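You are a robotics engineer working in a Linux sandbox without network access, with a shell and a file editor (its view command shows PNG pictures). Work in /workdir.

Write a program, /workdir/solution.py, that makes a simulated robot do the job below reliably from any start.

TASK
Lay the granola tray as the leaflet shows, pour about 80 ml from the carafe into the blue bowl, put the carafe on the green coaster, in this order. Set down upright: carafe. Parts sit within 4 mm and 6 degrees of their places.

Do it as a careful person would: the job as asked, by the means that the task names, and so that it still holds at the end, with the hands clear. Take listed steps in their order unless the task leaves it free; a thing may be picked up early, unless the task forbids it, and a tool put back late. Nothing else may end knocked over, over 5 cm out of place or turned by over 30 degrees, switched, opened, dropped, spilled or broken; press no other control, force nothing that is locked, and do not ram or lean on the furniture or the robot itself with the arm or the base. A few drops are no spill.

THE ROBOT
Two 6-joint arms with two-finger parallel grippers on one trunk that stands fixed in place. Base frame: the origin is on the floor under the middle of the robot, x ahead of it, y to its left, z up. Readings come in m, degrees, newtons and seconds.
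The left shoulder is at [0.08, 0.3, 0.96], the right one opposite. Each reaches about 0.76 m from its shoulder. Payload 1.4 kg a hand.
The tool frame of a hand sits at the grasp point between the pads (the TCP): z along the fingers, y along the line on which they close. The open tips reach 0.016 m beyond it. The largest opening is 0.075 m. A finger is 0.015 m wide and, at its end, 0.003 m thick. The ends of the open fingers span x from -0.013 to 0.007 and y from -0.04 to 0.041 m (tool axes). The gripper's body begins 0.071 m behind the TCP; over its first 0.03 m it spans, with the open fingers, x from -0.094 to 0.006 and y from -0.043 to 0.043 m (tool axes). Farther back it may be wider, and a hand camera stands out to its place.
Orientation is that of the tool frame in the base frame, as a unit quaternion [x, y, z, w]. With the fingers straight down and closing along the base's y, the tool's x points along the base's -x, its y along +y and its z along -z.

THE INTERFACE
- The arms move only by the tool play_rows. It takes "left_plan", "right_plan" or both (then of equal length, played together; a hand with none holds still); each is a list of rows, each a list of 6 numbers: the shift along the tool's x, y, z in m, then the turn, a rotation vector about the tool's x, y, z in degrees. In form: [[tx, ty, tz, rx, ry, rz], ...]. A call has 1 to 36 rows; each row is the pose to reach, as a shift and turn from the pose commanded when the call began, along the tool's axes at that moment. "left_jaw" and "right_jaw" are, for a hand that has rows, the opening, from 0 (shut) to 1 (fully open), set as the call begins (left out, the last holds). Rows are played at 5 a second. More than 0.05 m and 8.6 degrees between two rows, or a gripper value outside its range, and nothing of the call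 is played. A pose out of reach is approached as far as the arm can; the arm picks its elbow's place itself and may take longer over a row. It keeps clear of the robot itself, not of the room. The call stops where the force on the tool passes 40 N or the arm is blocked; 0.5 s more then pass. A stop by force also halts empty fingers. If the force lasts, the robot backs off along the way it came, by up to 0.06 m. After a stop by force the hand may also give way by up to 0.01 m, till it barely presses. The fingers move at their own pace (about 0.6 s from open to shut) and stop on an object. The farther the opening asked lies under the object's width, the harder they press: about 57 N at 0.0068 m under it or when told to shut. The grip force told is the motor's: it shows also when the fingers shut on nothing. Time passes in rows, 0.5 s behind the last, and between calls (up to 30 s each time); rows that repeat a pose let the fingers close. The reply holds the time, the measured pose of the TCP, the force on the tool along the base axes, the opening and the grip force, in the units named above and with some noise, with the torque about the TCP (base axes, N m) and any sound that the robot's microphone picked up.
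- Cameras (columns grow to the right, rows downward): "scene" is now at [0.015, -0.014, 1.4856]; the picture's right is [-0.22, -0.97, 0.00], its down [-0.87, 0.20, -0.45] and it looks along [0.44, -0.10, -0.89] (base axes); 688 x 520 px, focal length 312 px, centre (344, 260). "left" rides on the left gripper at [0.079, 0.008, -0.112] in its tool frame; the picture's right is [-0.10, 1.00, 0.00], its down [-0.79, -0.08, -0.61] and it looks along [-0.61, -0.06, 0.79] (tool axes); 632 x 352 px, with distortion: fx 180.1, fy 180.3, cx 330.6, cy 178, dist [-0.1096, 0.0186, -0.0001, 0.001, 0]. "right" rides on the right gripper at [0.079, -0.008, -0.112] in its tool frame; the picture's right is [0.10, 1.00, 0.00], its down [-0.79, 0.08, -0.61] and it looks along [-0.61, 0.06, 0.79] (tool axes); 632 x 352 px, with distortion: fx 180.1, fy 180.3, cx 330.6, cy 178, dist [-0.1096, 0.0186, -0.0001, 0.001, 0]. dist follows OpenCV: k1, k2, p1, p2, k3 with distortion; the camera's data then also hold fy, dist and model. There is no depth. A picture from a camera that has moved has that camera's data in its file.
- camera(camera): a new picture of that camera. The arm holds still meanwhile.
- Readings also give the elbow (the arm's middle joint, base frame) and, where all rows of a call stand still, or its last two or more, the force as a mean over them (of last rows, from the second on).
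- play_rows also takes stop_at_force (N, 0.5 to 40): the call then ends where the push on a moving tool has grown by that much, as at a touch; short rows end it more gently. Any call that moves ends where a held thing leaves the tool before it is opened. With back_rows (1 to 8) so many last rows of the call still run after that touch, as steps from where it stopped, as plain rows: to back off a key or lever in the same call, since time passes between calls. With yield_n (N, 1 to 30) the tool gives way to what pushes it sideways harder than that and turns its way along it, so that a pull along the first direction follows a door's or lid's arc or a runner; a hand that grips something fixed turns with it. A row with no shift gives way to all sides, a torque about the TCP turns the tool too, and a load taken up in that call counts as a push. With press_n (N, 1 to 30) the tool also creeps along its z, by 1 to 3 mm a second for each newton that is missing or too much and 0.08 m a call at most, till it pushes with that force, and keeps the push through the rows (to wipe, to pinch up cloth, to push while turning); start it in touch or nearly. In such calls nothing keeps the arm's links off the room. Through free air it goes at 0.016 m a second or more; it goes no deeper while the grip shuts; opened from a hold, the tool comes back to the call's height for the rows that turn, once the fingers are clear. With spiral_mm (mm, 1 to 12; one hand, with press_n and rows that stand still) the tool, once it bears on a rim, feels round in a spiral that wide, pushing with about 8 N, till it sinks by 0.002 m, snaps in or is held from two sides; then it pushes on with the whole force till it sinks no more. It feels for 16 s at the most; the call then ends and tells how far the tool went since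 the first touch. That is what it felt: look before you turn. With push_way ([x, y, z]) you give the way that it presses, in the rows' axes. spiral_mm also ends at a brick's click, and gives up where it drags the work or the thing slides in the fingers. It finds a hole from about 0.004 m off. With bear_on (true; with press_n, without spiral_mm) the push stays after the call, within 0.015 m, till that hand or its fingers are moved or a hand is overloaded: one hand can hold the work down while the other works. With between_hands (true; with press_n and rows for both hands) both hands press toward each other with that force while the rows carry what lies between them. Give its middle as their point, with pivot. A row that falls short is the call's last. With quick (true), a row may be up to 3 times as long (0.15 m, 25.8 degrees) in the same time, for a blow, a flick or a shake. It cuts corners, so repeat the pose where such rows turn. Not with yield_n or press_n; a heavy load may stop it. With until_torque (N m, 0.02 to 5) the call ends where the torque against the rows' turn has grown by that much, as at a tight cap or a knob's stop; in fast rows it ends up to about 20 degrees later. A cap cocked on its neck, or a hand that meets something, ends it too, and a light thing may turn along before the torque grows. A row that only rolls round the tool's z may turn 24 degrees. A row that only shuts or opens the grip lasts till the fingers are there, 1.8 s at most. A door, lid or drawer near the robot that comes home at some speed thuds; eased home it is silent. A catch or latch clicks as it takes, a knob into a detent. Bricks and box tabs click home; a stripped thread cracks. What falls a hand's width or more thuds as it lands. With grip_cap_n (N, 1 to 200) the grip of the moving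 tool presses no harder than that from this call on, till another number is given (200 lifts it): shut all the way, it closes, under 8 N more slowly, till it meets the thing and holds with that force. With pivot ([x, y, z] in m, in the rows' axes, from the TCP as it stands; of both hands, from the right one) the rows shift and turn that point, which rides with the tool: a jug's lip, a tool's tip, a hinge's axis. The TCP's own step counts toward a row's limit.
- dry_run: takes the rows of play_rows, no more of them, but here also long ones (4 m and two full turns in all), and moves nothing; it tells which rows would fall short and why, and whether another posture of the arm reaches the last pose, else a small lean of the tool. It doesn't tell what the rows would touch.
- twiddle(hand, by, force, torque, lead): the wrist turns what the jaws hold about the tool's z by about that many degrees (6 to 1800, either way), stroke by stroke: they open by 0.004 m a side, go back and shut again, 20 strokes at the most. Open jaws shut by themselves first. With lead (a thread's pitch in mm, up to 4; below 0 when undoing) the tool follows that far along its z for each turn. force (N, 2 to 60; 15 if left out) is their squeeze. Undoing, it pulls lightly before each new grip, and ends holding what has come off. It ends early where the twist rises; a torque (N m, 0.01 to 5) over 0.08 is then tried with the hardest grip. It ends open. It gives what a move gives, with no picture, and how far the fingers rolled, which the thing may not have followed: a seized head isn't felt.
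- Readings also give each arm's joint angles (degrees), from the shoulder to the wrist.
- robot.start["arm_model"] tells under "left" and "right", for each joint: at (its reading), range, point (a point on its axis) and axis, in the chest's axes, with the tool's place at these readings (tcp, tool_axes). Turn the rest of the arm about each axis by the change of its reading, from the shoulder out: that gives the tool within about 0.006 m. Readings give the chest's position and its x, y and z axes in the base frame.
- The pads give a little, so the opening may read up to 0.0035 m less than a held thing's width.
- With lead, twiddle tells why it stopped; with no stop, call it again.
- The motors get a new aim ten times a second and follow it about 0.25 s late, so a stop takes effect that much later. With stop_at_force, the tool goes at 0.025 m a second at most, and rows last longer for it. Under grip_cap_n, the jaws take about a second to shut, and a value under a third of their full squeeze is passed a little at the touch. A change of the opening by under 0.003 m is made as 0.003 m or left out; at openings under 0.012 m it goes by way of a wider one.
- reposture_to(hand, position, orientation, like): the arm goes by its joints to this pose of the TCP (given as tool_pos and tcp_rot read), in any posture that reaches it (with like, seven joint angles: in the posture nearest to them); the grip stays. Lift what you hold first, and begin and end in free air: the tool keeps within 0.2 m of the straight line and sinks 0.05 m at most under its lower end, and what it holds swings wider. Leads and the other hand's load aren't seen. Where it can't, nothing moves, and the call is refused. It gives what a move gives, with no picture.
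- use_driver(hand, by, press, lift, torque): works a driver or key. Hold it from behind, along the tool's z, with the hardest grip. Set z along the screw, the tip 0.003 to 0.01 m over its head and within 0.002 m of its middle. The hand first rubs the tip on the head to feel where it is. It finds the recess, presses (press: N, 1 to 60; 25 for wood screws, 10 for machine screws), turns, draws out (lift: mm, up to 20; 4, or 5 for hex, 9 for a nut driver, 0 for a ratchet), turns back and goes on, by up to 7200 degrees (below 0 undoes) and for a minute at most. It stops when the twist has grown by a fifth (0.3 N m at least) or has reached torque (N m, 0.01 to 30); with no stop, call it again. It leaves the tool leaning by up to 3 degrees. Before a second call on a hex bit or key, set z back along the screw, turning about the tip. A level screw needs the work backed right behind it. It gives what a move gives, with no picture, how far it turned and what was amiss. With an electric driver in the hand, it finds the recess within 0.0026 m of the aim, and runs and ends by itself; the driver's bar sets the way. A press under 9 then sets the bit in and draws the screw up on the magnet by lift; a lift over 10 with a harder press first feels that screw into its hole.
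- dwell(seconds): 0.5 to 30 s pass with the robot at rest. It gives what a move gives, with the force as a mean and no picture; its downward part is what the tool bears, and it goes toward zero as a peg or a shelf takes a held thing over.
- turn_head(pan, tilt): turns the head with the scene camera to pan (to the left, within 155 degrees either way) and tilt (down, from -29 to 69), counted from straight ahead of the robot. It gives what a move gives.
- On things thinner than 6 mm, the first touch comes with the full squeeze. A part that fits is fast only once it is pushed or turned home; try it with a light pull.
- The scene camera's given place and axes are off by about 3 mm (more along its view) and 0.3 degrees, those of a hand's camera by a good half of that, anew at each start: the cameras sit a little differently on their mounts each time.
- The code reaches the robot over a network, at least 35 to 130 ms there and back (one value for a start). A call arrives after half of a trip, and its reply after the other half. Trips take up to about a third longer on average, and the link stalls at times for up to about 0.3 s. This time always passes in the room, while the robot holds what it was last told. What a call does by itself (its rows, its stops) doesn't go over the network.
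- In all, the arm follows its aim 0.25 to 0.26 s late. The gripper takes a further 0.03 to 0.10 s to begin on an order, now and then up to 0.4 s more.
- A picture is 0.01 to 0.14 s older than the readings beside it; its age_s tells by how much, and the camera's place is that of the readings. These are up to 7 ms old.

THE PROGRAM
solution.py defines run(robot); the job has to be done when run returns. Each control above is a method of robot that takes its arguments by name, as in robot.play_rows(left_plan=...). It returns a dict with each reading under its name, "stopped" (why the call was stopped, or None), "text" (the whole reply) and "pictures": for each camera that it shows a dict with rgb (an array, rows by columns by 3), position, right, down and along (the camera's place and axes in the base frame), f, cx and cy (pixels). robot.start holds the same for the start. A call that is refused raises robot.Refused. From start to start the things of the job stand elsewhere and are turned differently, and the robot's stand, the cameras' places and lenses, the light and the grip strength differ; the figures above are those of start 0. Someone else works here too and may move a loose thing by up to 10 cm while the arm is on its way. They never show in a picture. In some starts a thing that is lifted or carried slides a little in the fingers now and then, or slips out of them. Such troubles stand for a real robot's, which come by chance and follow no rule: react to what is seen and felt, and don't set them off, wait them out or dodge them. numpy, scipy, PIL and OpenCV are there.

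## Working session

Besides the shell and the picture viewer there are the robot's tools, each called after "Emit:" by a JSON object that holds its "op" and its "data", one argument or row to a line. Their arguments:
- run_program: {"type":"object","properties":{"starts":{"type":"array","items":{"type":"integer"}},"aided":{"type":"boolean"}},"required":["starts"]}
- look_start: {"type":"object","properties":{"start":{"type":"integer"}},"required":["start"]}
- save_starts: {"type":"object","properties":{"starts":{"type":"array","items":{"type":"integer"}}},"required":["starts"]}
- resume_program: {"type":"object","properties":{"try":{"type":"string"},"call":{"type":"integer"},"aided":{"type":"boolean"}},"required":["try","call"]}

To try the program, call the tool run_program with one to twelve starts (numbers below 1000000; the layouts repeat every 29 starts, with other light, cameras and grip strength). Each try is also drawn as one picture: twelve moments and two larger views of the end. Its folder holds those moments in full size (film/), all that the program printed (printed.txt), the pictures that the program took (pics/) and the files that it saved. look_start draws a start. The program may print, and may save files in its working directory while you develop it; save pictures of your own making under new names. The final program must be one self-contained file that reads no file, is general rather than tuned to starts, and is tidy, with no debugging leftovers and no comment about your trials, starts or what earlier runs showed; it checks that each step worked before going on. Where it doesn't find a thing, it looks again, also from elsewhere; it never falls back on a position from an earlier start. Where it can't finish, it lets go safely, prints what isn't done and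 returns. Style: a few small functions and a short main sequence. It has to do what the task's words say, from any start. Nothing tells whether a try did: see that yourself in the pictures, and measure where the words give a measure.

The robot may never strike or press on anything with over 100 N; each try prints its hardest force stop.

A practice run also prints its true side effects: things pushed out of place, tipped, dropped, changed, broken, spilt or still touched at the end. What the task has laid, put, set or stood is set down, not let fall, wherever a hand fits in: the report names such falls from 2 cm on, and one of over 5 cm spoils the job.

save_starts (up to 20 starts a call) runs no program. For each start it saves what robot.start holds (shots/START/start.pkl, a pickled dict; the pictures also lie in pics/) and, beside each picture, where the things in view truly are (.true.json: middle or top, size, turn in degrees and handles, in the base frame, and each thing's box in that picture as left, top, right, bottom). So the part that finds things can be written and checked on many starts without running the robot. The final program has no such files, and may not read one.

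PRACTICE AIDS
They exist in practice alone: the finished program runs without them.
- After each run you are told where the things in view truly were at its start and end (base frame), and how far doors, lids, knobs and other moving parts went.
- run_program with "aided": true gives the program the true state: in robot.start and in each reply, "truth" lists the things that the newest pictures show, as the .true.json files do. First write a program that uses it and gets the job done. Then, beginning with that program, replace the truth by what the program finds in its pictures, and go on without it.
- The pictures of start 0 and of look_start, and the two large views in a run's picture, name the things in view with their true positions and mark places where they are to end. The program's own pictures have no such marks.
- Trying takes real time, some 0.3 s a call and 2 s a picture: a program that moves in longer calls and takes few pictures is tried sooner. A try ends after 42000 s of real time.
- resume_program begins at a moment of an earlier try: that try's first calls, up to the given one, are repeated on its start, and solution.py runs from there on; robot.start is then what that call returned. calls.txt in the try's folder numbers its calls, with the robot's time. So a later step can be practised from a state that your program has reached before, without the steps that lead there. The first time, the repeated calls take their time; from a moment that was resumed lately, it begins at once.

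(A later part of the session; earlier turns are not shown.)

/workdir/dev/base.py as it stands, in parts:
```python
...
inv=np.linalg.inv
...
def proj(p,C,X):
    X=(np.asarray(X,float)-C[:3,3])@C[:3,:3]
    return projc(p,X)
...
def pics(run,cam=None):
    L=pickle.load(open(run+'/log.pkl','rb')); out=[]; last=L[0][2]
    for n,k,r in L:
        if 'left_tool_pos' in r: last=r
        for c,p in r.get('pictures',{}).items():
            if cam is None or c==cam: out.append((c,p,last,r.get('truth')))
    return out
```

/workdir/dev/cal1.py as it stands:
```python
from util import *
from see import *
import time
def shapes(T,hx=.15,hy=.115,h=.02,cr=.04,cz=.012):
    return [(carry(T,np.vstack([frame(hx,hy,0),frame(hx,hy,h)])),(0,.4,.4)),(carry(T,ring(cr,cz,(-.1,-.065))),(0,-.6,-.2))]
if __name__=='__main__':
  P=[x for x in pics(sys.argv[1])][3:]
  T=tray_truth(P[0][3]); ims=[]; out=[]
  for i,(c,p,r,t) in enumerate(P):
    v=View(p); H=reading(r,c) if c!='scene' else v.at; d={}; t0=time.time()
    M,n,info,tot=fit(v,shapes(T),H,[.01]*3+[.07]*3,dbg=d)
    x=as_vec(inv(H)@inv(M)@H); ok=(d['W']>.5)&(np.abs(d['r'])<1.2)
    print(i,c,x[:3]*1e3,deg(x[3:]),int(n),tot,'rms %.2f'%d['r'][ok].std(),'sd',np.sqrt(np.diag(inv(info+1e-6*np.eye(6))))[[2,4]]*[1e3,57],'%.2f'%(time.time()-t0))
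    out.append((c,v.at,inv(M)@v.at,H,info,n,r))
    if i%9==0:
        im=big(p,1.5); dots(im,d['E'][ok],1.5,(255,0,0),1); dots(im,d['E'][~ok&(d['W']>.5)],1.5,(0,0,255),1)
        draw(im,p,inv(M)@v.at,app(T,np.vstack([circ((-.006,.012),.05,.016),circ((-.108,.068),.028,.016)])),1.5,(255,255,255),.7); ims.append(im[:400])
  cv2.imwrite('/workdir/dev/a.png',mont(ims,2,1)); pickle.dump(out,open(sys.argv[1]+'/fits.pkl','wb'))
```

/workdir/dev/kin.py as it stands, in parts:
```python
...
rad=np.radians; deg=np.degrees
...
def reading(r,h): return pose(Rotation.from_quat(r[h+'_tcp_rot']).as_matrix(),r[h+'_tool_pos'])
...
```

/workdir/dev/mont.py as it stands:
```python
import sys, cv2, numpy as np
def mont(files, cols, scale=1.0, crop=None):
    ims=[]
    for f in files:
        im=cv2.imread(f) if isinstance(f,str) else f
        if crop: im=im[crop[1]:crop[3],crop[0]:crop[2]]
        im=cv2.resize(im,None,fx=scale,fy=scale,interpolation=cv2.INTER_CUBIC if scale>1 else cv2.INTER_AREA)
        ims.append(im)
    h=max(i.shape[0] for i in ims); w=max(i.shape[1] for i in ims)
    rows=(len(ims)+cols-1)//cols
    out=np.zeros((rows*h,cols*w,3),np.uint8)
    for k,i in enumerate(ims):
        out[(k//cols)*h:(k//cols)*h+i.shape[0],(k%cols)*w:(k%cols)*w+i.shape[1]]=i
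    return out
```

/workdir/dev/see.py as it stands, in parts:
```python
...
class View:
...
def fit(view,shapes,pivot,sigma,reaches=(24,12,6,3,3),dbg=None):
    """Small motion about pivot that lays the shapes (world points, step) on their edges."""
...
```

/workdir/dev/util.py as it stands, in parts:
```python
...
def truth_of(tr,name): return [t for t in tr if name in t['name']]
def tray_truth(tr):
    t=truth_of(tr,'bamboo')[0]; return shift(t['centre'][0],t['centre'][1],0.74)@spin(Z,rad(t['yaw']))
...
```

View /workdir/dev/a.png

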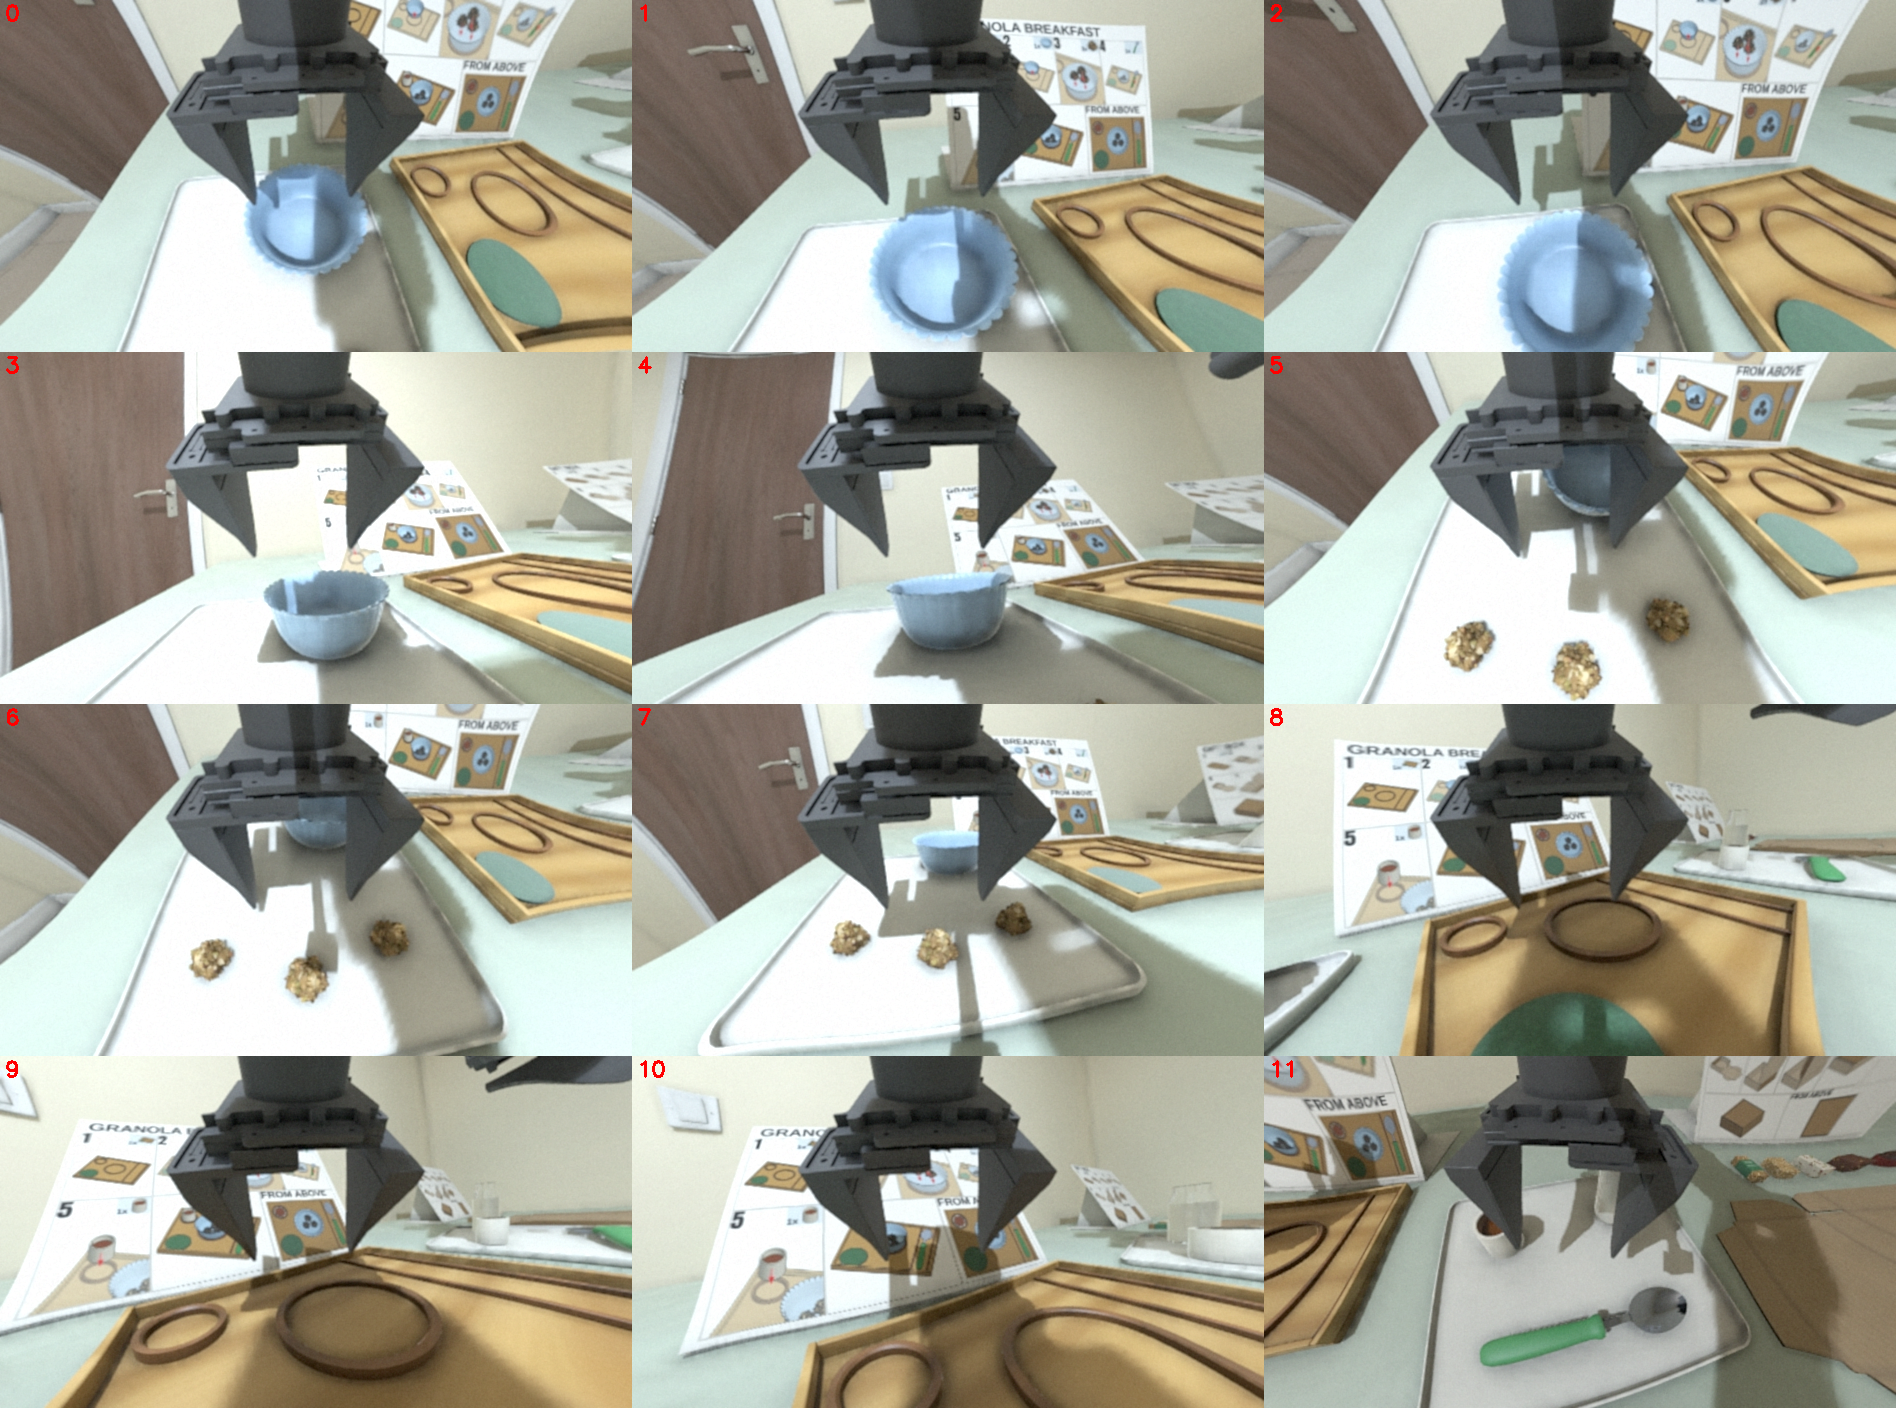

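View /workdir/dev/b.png

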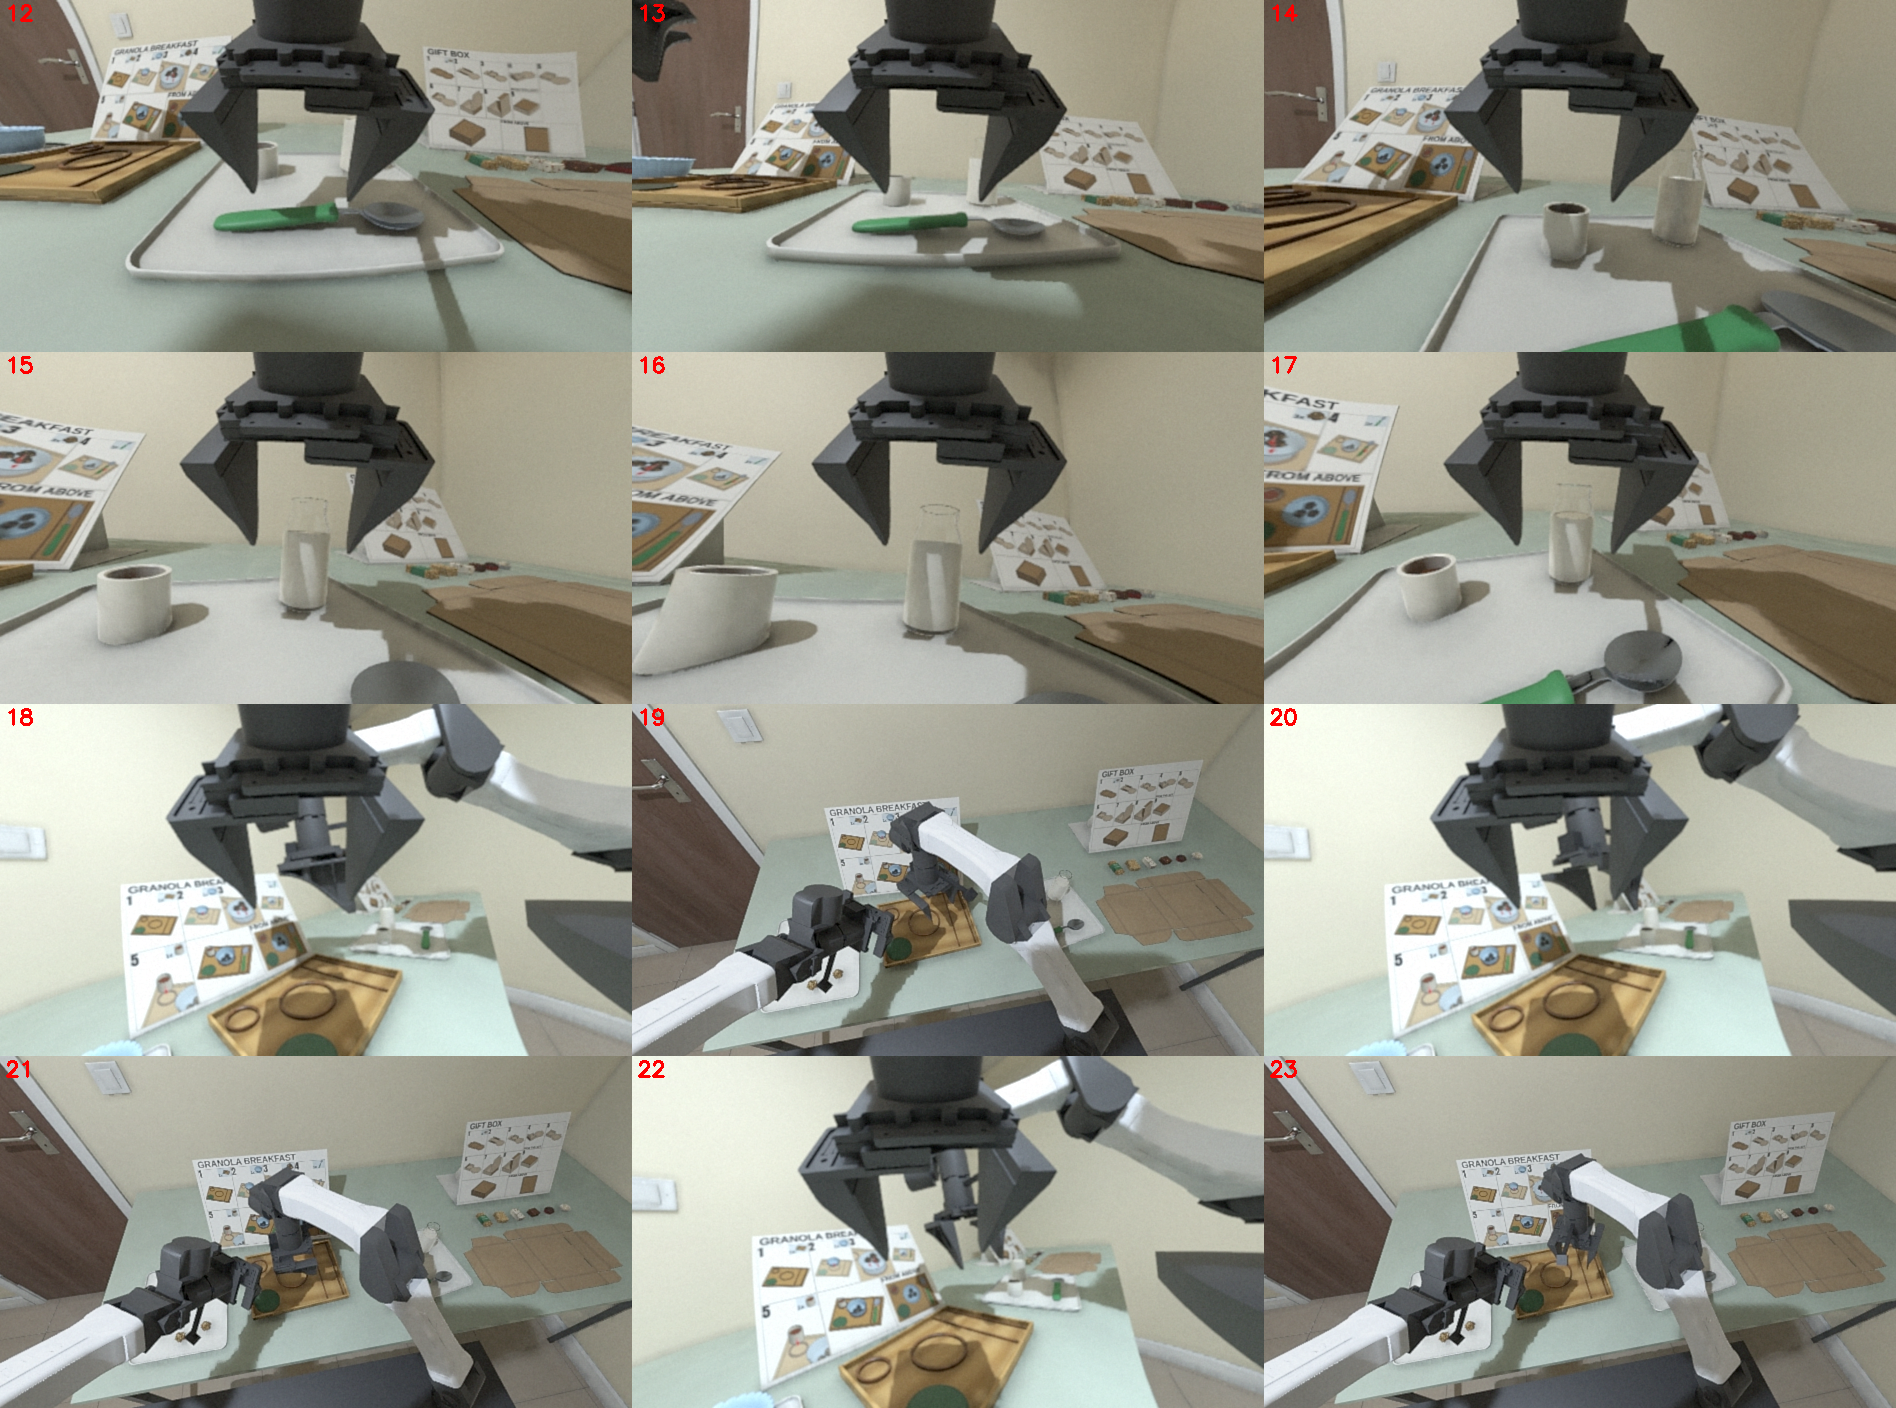

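```bash
cd /workdir/dev; cat >> util.py <<'E'
def plane_view(p,C,o,ex,ey,xr,yr,S=6,gamma=.8,grid=10,gain=None):
    """picture resampled on the plane o + x ex + y ey (x, y in mm)"""
    gx,gy=np.meshgrid(xr[0]+(np.arange(int((xr[1]-xr[0])*S))+.5)/S,yr[1]-(np.arange(int((yr[1]-yr[0])*S))+.5)/S)
    W=np.array(o)+gx[...,None]*1e-3*np.array(ex)+gy[...,None]*1e-3*np.array(ey)
    uv=proj(p,C,W).astype(np.float32); im=cv2.remap(p['rgb'][...,::-1].astype(np.float32),uv[...,0],uv[...,1],cv2.INTER_CUBIC).clip(0,255)
    if gain: lo,hi=np.percentile(im,gain); im=((im-lo)/(hi-lo)*255).clip(0,255)
    im=(255*(im/255)**gamma).astype(np.uint8)
    if grid:
      for x in range(int(np.ceil(xr[0]/grid))*grid,int(xr[1])+1,grid):
        for y in range(int(np.ceil(yr[0]/grid))*grid,int(yr[1])+1,grid):
            cv2.circle(im,(int((x-xr[0])*S),int((yr[1]-y)*S)),1,(0,0,255) if x==0 or y==0 else (255,0,0),-1)
    return im
def side_view(p,C,o,xr,yr,**k):
    d=np.array(o)-C[:3,3]; d[2]=0; d/=norm(d); return plane_view(p,C,o,np.cross(d,[0,0,1]),[0,0,1],xr,yr,**k)
E
python3 - <<'E'
from util import *
from see import *
from cal1 import shapes
P=[x for x in pics('../runs/007_start10')][3:]
T=tray_truth(P[0][3]); ims=[]
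def cam(i):
    c,p,r,t=P[i]; v=View(p); M,n,info,tot=fit(v,shapes(T),reading(r,c),[.01]*3+[.05]*3); C=inv(M)@v.at; print(i,n,tot,C[:3,3]*1e3,[x['centre'] for x in truth_of(t,'bowl')]); return p,C
for i in (0,1,2): cam(i)
for i in (3,4): ims.append(side_view(*cam(i),[0.528,0.279,0.744],(-75,75),(-25,75),S=6))
for i in (12,13): ims.append(plane_view(*cam(i),[0.388,-0.433,0.744],[np.cos(rad(-81)),np.sin(rad(-81)),0],[0,0,1],(-112,112),(-20,40),S=4))
cv2.imwrite('a.png',np.vstack([mont(ims[:2],2,1)[:,:1792],mont(ims[2:],2,1)])); ims=[]
for i in (14,15,16,17):
    ims.append(side_view(*cam(i),[0.528,-0.486,0.744],(-40,40),(-15,130),S=5,gain=(1,99.5),gamma=1.2))
p,C=cam(15); ims.append(side_view(p,C,[0.49,-0.345,0.744],(-40,40),(-25,70),S=5))
cv2.imwrite('b.png',mont(ims,5,1))
E
```

```text
0 206.5005104020238 264 [417.51 294.97 950.44] [[0.502, 0.279, 0.768]]
1 176.25457190349698 209 [411.5  294.39 926.93] [[0.502, 0.279, 0.768]]
2 166.53003183752298 202 [466.31 292.67 944.33] [[0.502, 0.279, 0.768]]
3 179.3016130886972 237 [324.48 312.22 854.11] [[0.502, 0.279, 0.768]]
4 160.98640412744135 225 [313.69 301.71 815.94] [[0.502, 0.279, 0.768]]
12 138.5857183523476 168 [ 249.18 -428.71  855.64] [[0.528, 0.279, 0.768]]
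13 134.0353249227628 172 [ 207.19 -429.37  815.43] [[0.528, 0.279, 0.768]]
14 106.92860094550997 143 [ 316.98 -343.13  839.46] [[0.528, 0.279, 0.768]]
15 20.414039551280435 28 [ 338.15 -432.47  832.94] [[0.528, 0.279, 0.768]]
16 0 0 [ 356.7 -435.6  812.5] [[0.528, 0.279, 0.768]]
17 42.25262993387878 54 [ 326.46 -426.97  858.64] [[0.528, 0.279, 0.768]]
15 20.414039551280435 28 [ 338.15 -432.47  832.94] [[0.528, 0.279, 0.768]]
```

View /workdir/dev/a.png

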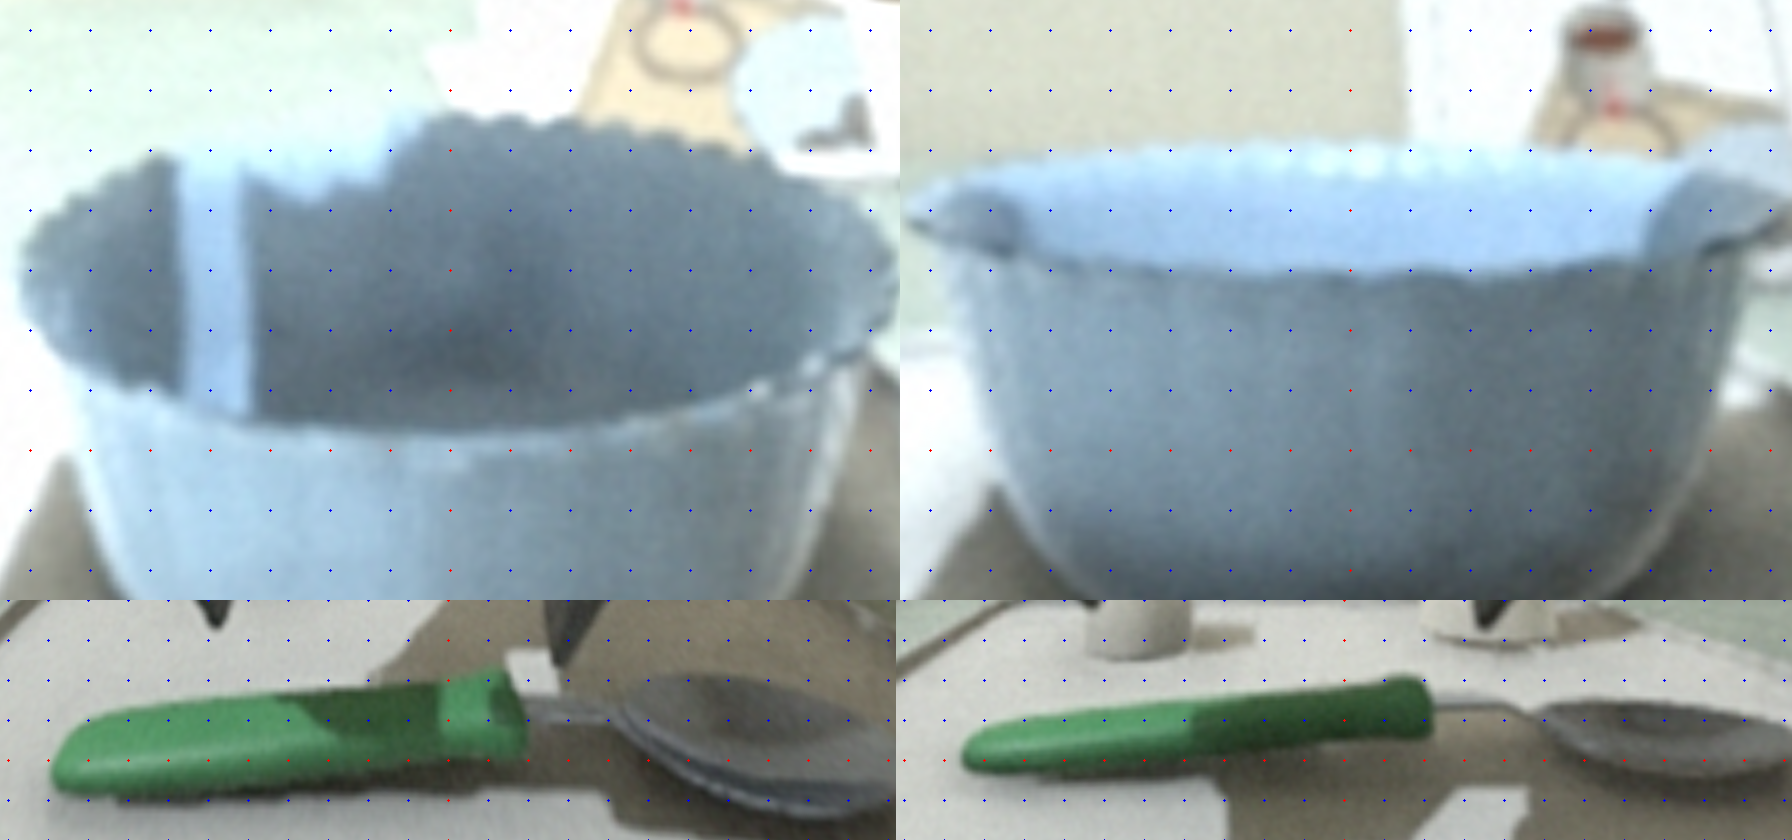

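View /workdir/dev/b.png

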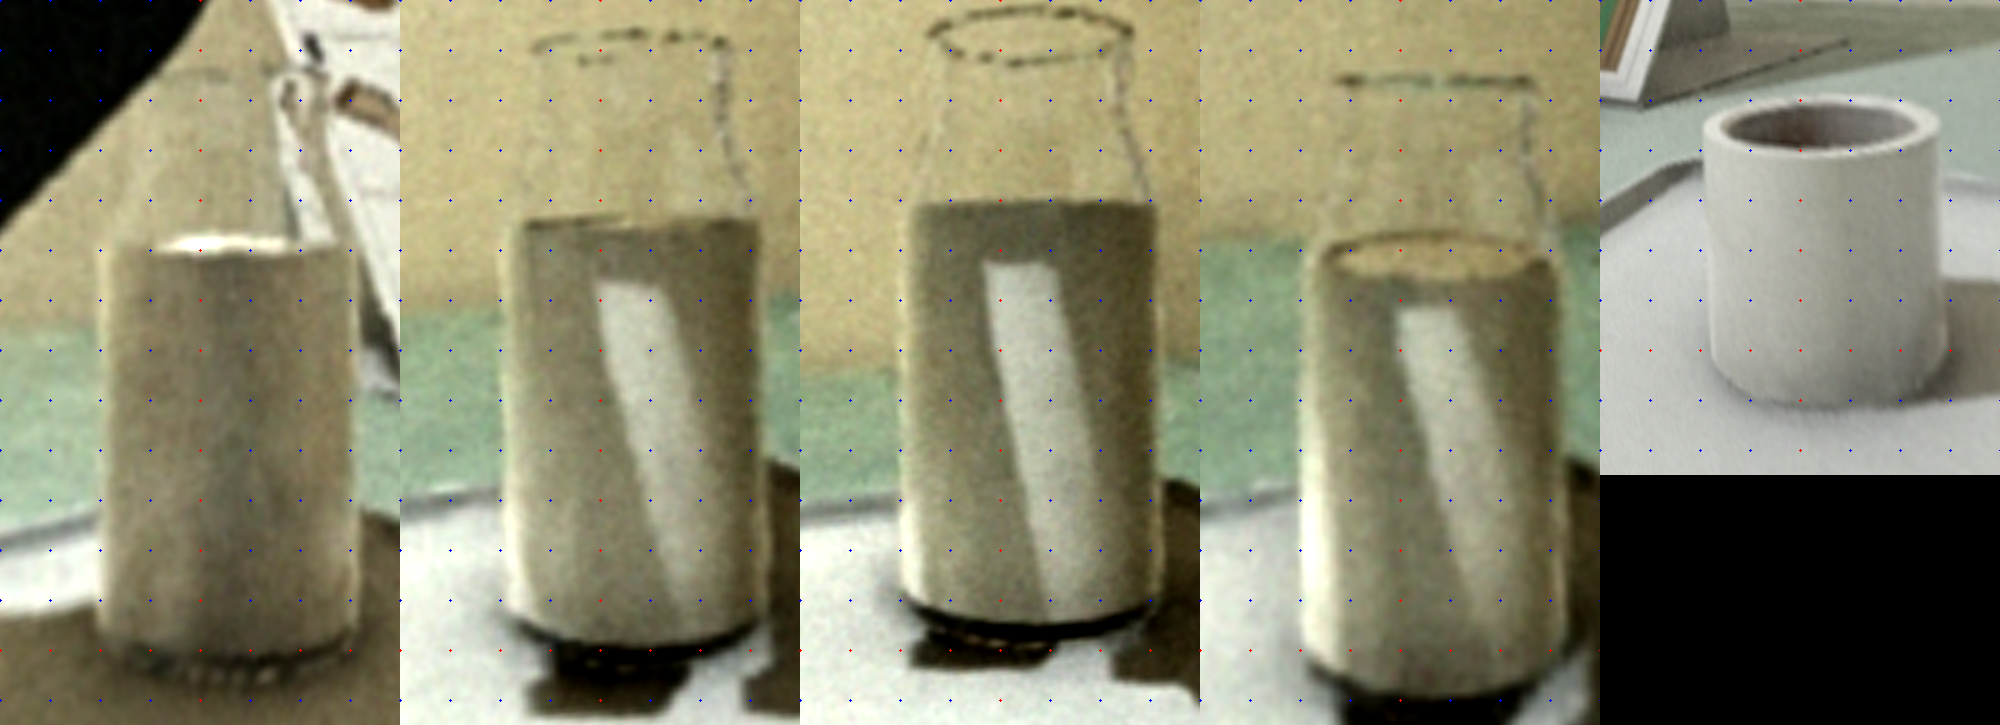

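```bash
cd /workdir; ls; ls dev runs; cat dev/kin.py
```

```text
dev
pics
runs
shots
solution.py
start0
dev:
__pycache__
a.png
b.png
base.py
cal1.py
cal2.py
cal3.py
fric.py
fric2.py
kin.py
leaf.pkl
leaf.py
leaflet_top.png
mont.py
see.py
tab.py
util.py

runs:
003_start6
004_start0
005_start7
006_start2
006_start4
007_start10
import pickle, numpy as np, cv2
from scipy.spatial.transform import Rotation
from numpy.linalg import inv, norm

def spin(axis, angle):
    """Poses that turn by angle (radians, any shape) about a coordinate axis."""
    c, s = np.cos(angle), np.sin(angle)
    T = np.zeros(np.shape(angle) + (4, 4))
    i, j = (axis + 1) % 3, (axis + 2) % 3
    T[..., axis, axis] = T[..., 3, 3] = 1
    T[..., i, i], T[..., i, j], T[..., j, i], T[..., j, j] = c, -s, s, c
    return T
def shift(x=0.0, y=0.0, z=0.0):
    p = np.stack(np.broadcast_arrays(x, y, z), -1)
    T = np.tile(np.eye(4), p.shape[:-1] + (1, 1))
    T[..., :3, 3] = p
    return T
def pose(R,p):
    T=np.eye(4); T[:3,:3]=R; T[:3,3]=p; return T
def as_pose(v): return pose(Rotation.from_rotvec(v[3:6]).as_matrix(), v[:3])
def as_vec(T): return np.r_[T[:3,3], Rotation.from_matrix(T[:3,:3]).as_rotvec()]
rad=np.radians; deg=np.degrees
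X,Y,Z=0,1,2
UPPER,FORE,CRANK,WRIST,HAND,SIDE=0.264,0.2522,rad(13.76),0.0739,0.1665,0.0437
def links(base,q):
    a,s,e,p,w,r=np.moveaxis(np.asarray(q),-1,0)
    F=[shift(*base)@spin(Z,a)]
    F.append(F[-1]@shift(0.02)@spin(Y,s))
    F.append(F[-1]@shift(z=UPPER)@spin(Y,e-CRANK))
    F.append(F[-1]@shift(z=FORE)@spin(Y,p+CRANK))
    F.append(F[-1]@shift(z=WRIST)@spin(X,w))
    F.append(F[-1]@spin(Z,r))
    F.append(F[-1]@shift(SIDE,0,HAND))
    return F
def fk(base,q): return links(base,q)[-1]
def ik(base,T):
    W=(T@[-SIDE,0,-HAND,1])[...,:3]-base
    a=np.arctan2(W[...,1],W[...,0])
    R=spin(Z,-a)@T
    w=-np.arcsin(np.clip(R[...,1,2],-1,1)); pitch=np.arctan2(R[...,0,2],R[...,2,2])%(2*np.pi)
    r=np.arctan2(R[...,1,0],R[...,1,1])
    u=np.hypot(W[...,0],W[...,1])-0.02-WRIST*np.sin(pitch); v=W[...,2]-WRIST*np.cos(pitch)
    bend=np.arccos(np.clip((u*u+v*v-UPPER**2-FORE**2)/(2*UPPER*FORE),-1,1))
    s=np.arctan2(u,v)-np.arctan2(FORE*np.sin(bend),UPPER+FORE*np.cos(bend))
    return np.stack([a,s,bend+CRANK,pitch-s-bend-CRANK,w,r],-1)
LOW=rad([-100,-30,28,-84,-84,-114]); HIGH=rad([100,112,160,84,84,114])
def slack(q): return np.minimum(q-LOW,HIGH-q).min(-1)
def reading(r,h): return pose(Rotation.from_quat(r[h+'_tcp_rot']).as_matrix(),r[h+'_tool_pos'])
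def campose(p):
    return pose(Rotation.from_matrix(np.column_stack([p['right'],p['down'],p['along']])).as_matrix(),p['position'])
def tool(p,az=0,lean=0,roll=0):
    return shift(*p)@spin(Z,rad(az))@spin(Y,rad(180-lean))@spin(Z,rad(roll))
BASE={'left':np.array([0.06,0.3,0.96]),'right':np.array([0.06,-0.3,0.96])}
BAND=rad([0.33,1.45,1.0,1.05,0.7,0.62])
class Arm:
    def __init__(s,bot,h):
        s.bot=bot; s.h=h; s.base=BASE[h]; s.aim=s.T(); s.bias=np.zeros(6); s.way=np.zeros(6)
    def T(s): return reading(s.bot.last,s.h)
    def q(s): return ik(s.base,s.T())
    def send(s,aims,**k):
        fine=[]; at=ik(s.base,s.aim)
        for q in aims:
            d=as_vec(inv(fk(s.base,at))@fk(s.base,q)); n=int(max(norm(d[:3])/0.042,deg(norm(d[3:]))/7.5))+1
            fine+=list(np.linspace(at,q,n+1)[1:]); at=q
        poses=fk(s.base,np.array(fine))
        for i in range(0,len(poses),36):
            rows=[as_vec(inv(s.aim)@P) for P in poses[i:i+36]]
            rows=[[float(x) for x in np.r_[r[:3],deg(r[3:])]] for r in rows]
            r=s.bot.call('play_rows',**{s.h+'_plan':rows},**k)
            s.aim=poses[i:i+36][-1]
            if r['stopped']: s.aim=s.T(); return False
        return True
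    def follow(s,path,hold=1,**k):
        q0=s.q(); at=q0; cur=ik(s.base,s.aim); aims=[]; off=cur-q0
        for q in path:
            step=q-at; moving=np.abs(step)>rad(0.08)
            off=np.where(moving,np.sign(step)*BAND+s.bias,off); s.way=np.where(moving,np.sign(step),s.way)
            at=np.where(moving,q,at); aims.append(at+off)
        ok=s.send(aims+[aims[-1]]*hold,**k)
        return ok
    def go(s,G,step=0.03,turn=5,joint=False,**k):
        T=s.T(); D=as_vec(inv(T)@G)
        if joint:
            a,b=s.q(),ik(s.base,G); f=np.linspace(0,1,41)[:,None]; P=fk(s.base,a+(b-a)*f)
            V=np.array([as_vec(inv(P[i])@P[i+1]) for i in range(40)])
            n=int(np.ceil(40*max(norm(V[:,:3],axis=1).max()/step,deg(norm(V[:,3:],axis=1).max())/turn)))
            path=a+(b-a)*(np.arange(1,n+1)/n)[:,None]
        else:
            n=int(max(1,np.ceil(norm(D[:3])/step),np.ceil(deg(norm(D[3:]))/turn)))
            path=[ik(s.base,T@as_pose(D*f)) for f in np.arange(1,n+1)/n]
        s.follow(path,**k); s.report(G)
    def report(s,G):
        E=s.T(); print(s.h,'mm',np.round((E[:3,3]-G[:3,3])*1e3,1),'qerr',np.round(deg(s.q()-ik(s.base,G)),2),'way',s.way)
class Bot:
    def __init__(s,robot):
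        s.r=robot; s.last=robot.start; s.log=[('start',None,robot.start)]
        s.arm={h:Arm(s,h) for h in ('left','right')}
    def call(s,name,**k):
        r=getattr(s.r,name)(**k); s.log.append((name,k,r))
        if 'left_tool_pos' in r: s.last=r
        if r.get('stopped'): print('STOP',name,r['stopped'])
        return r
    def cam(s,c): return s.call('camera',camera=c)
    def save(s,f='log.pkl'): pickle.dump(s.log,open(f,'wb'))
```

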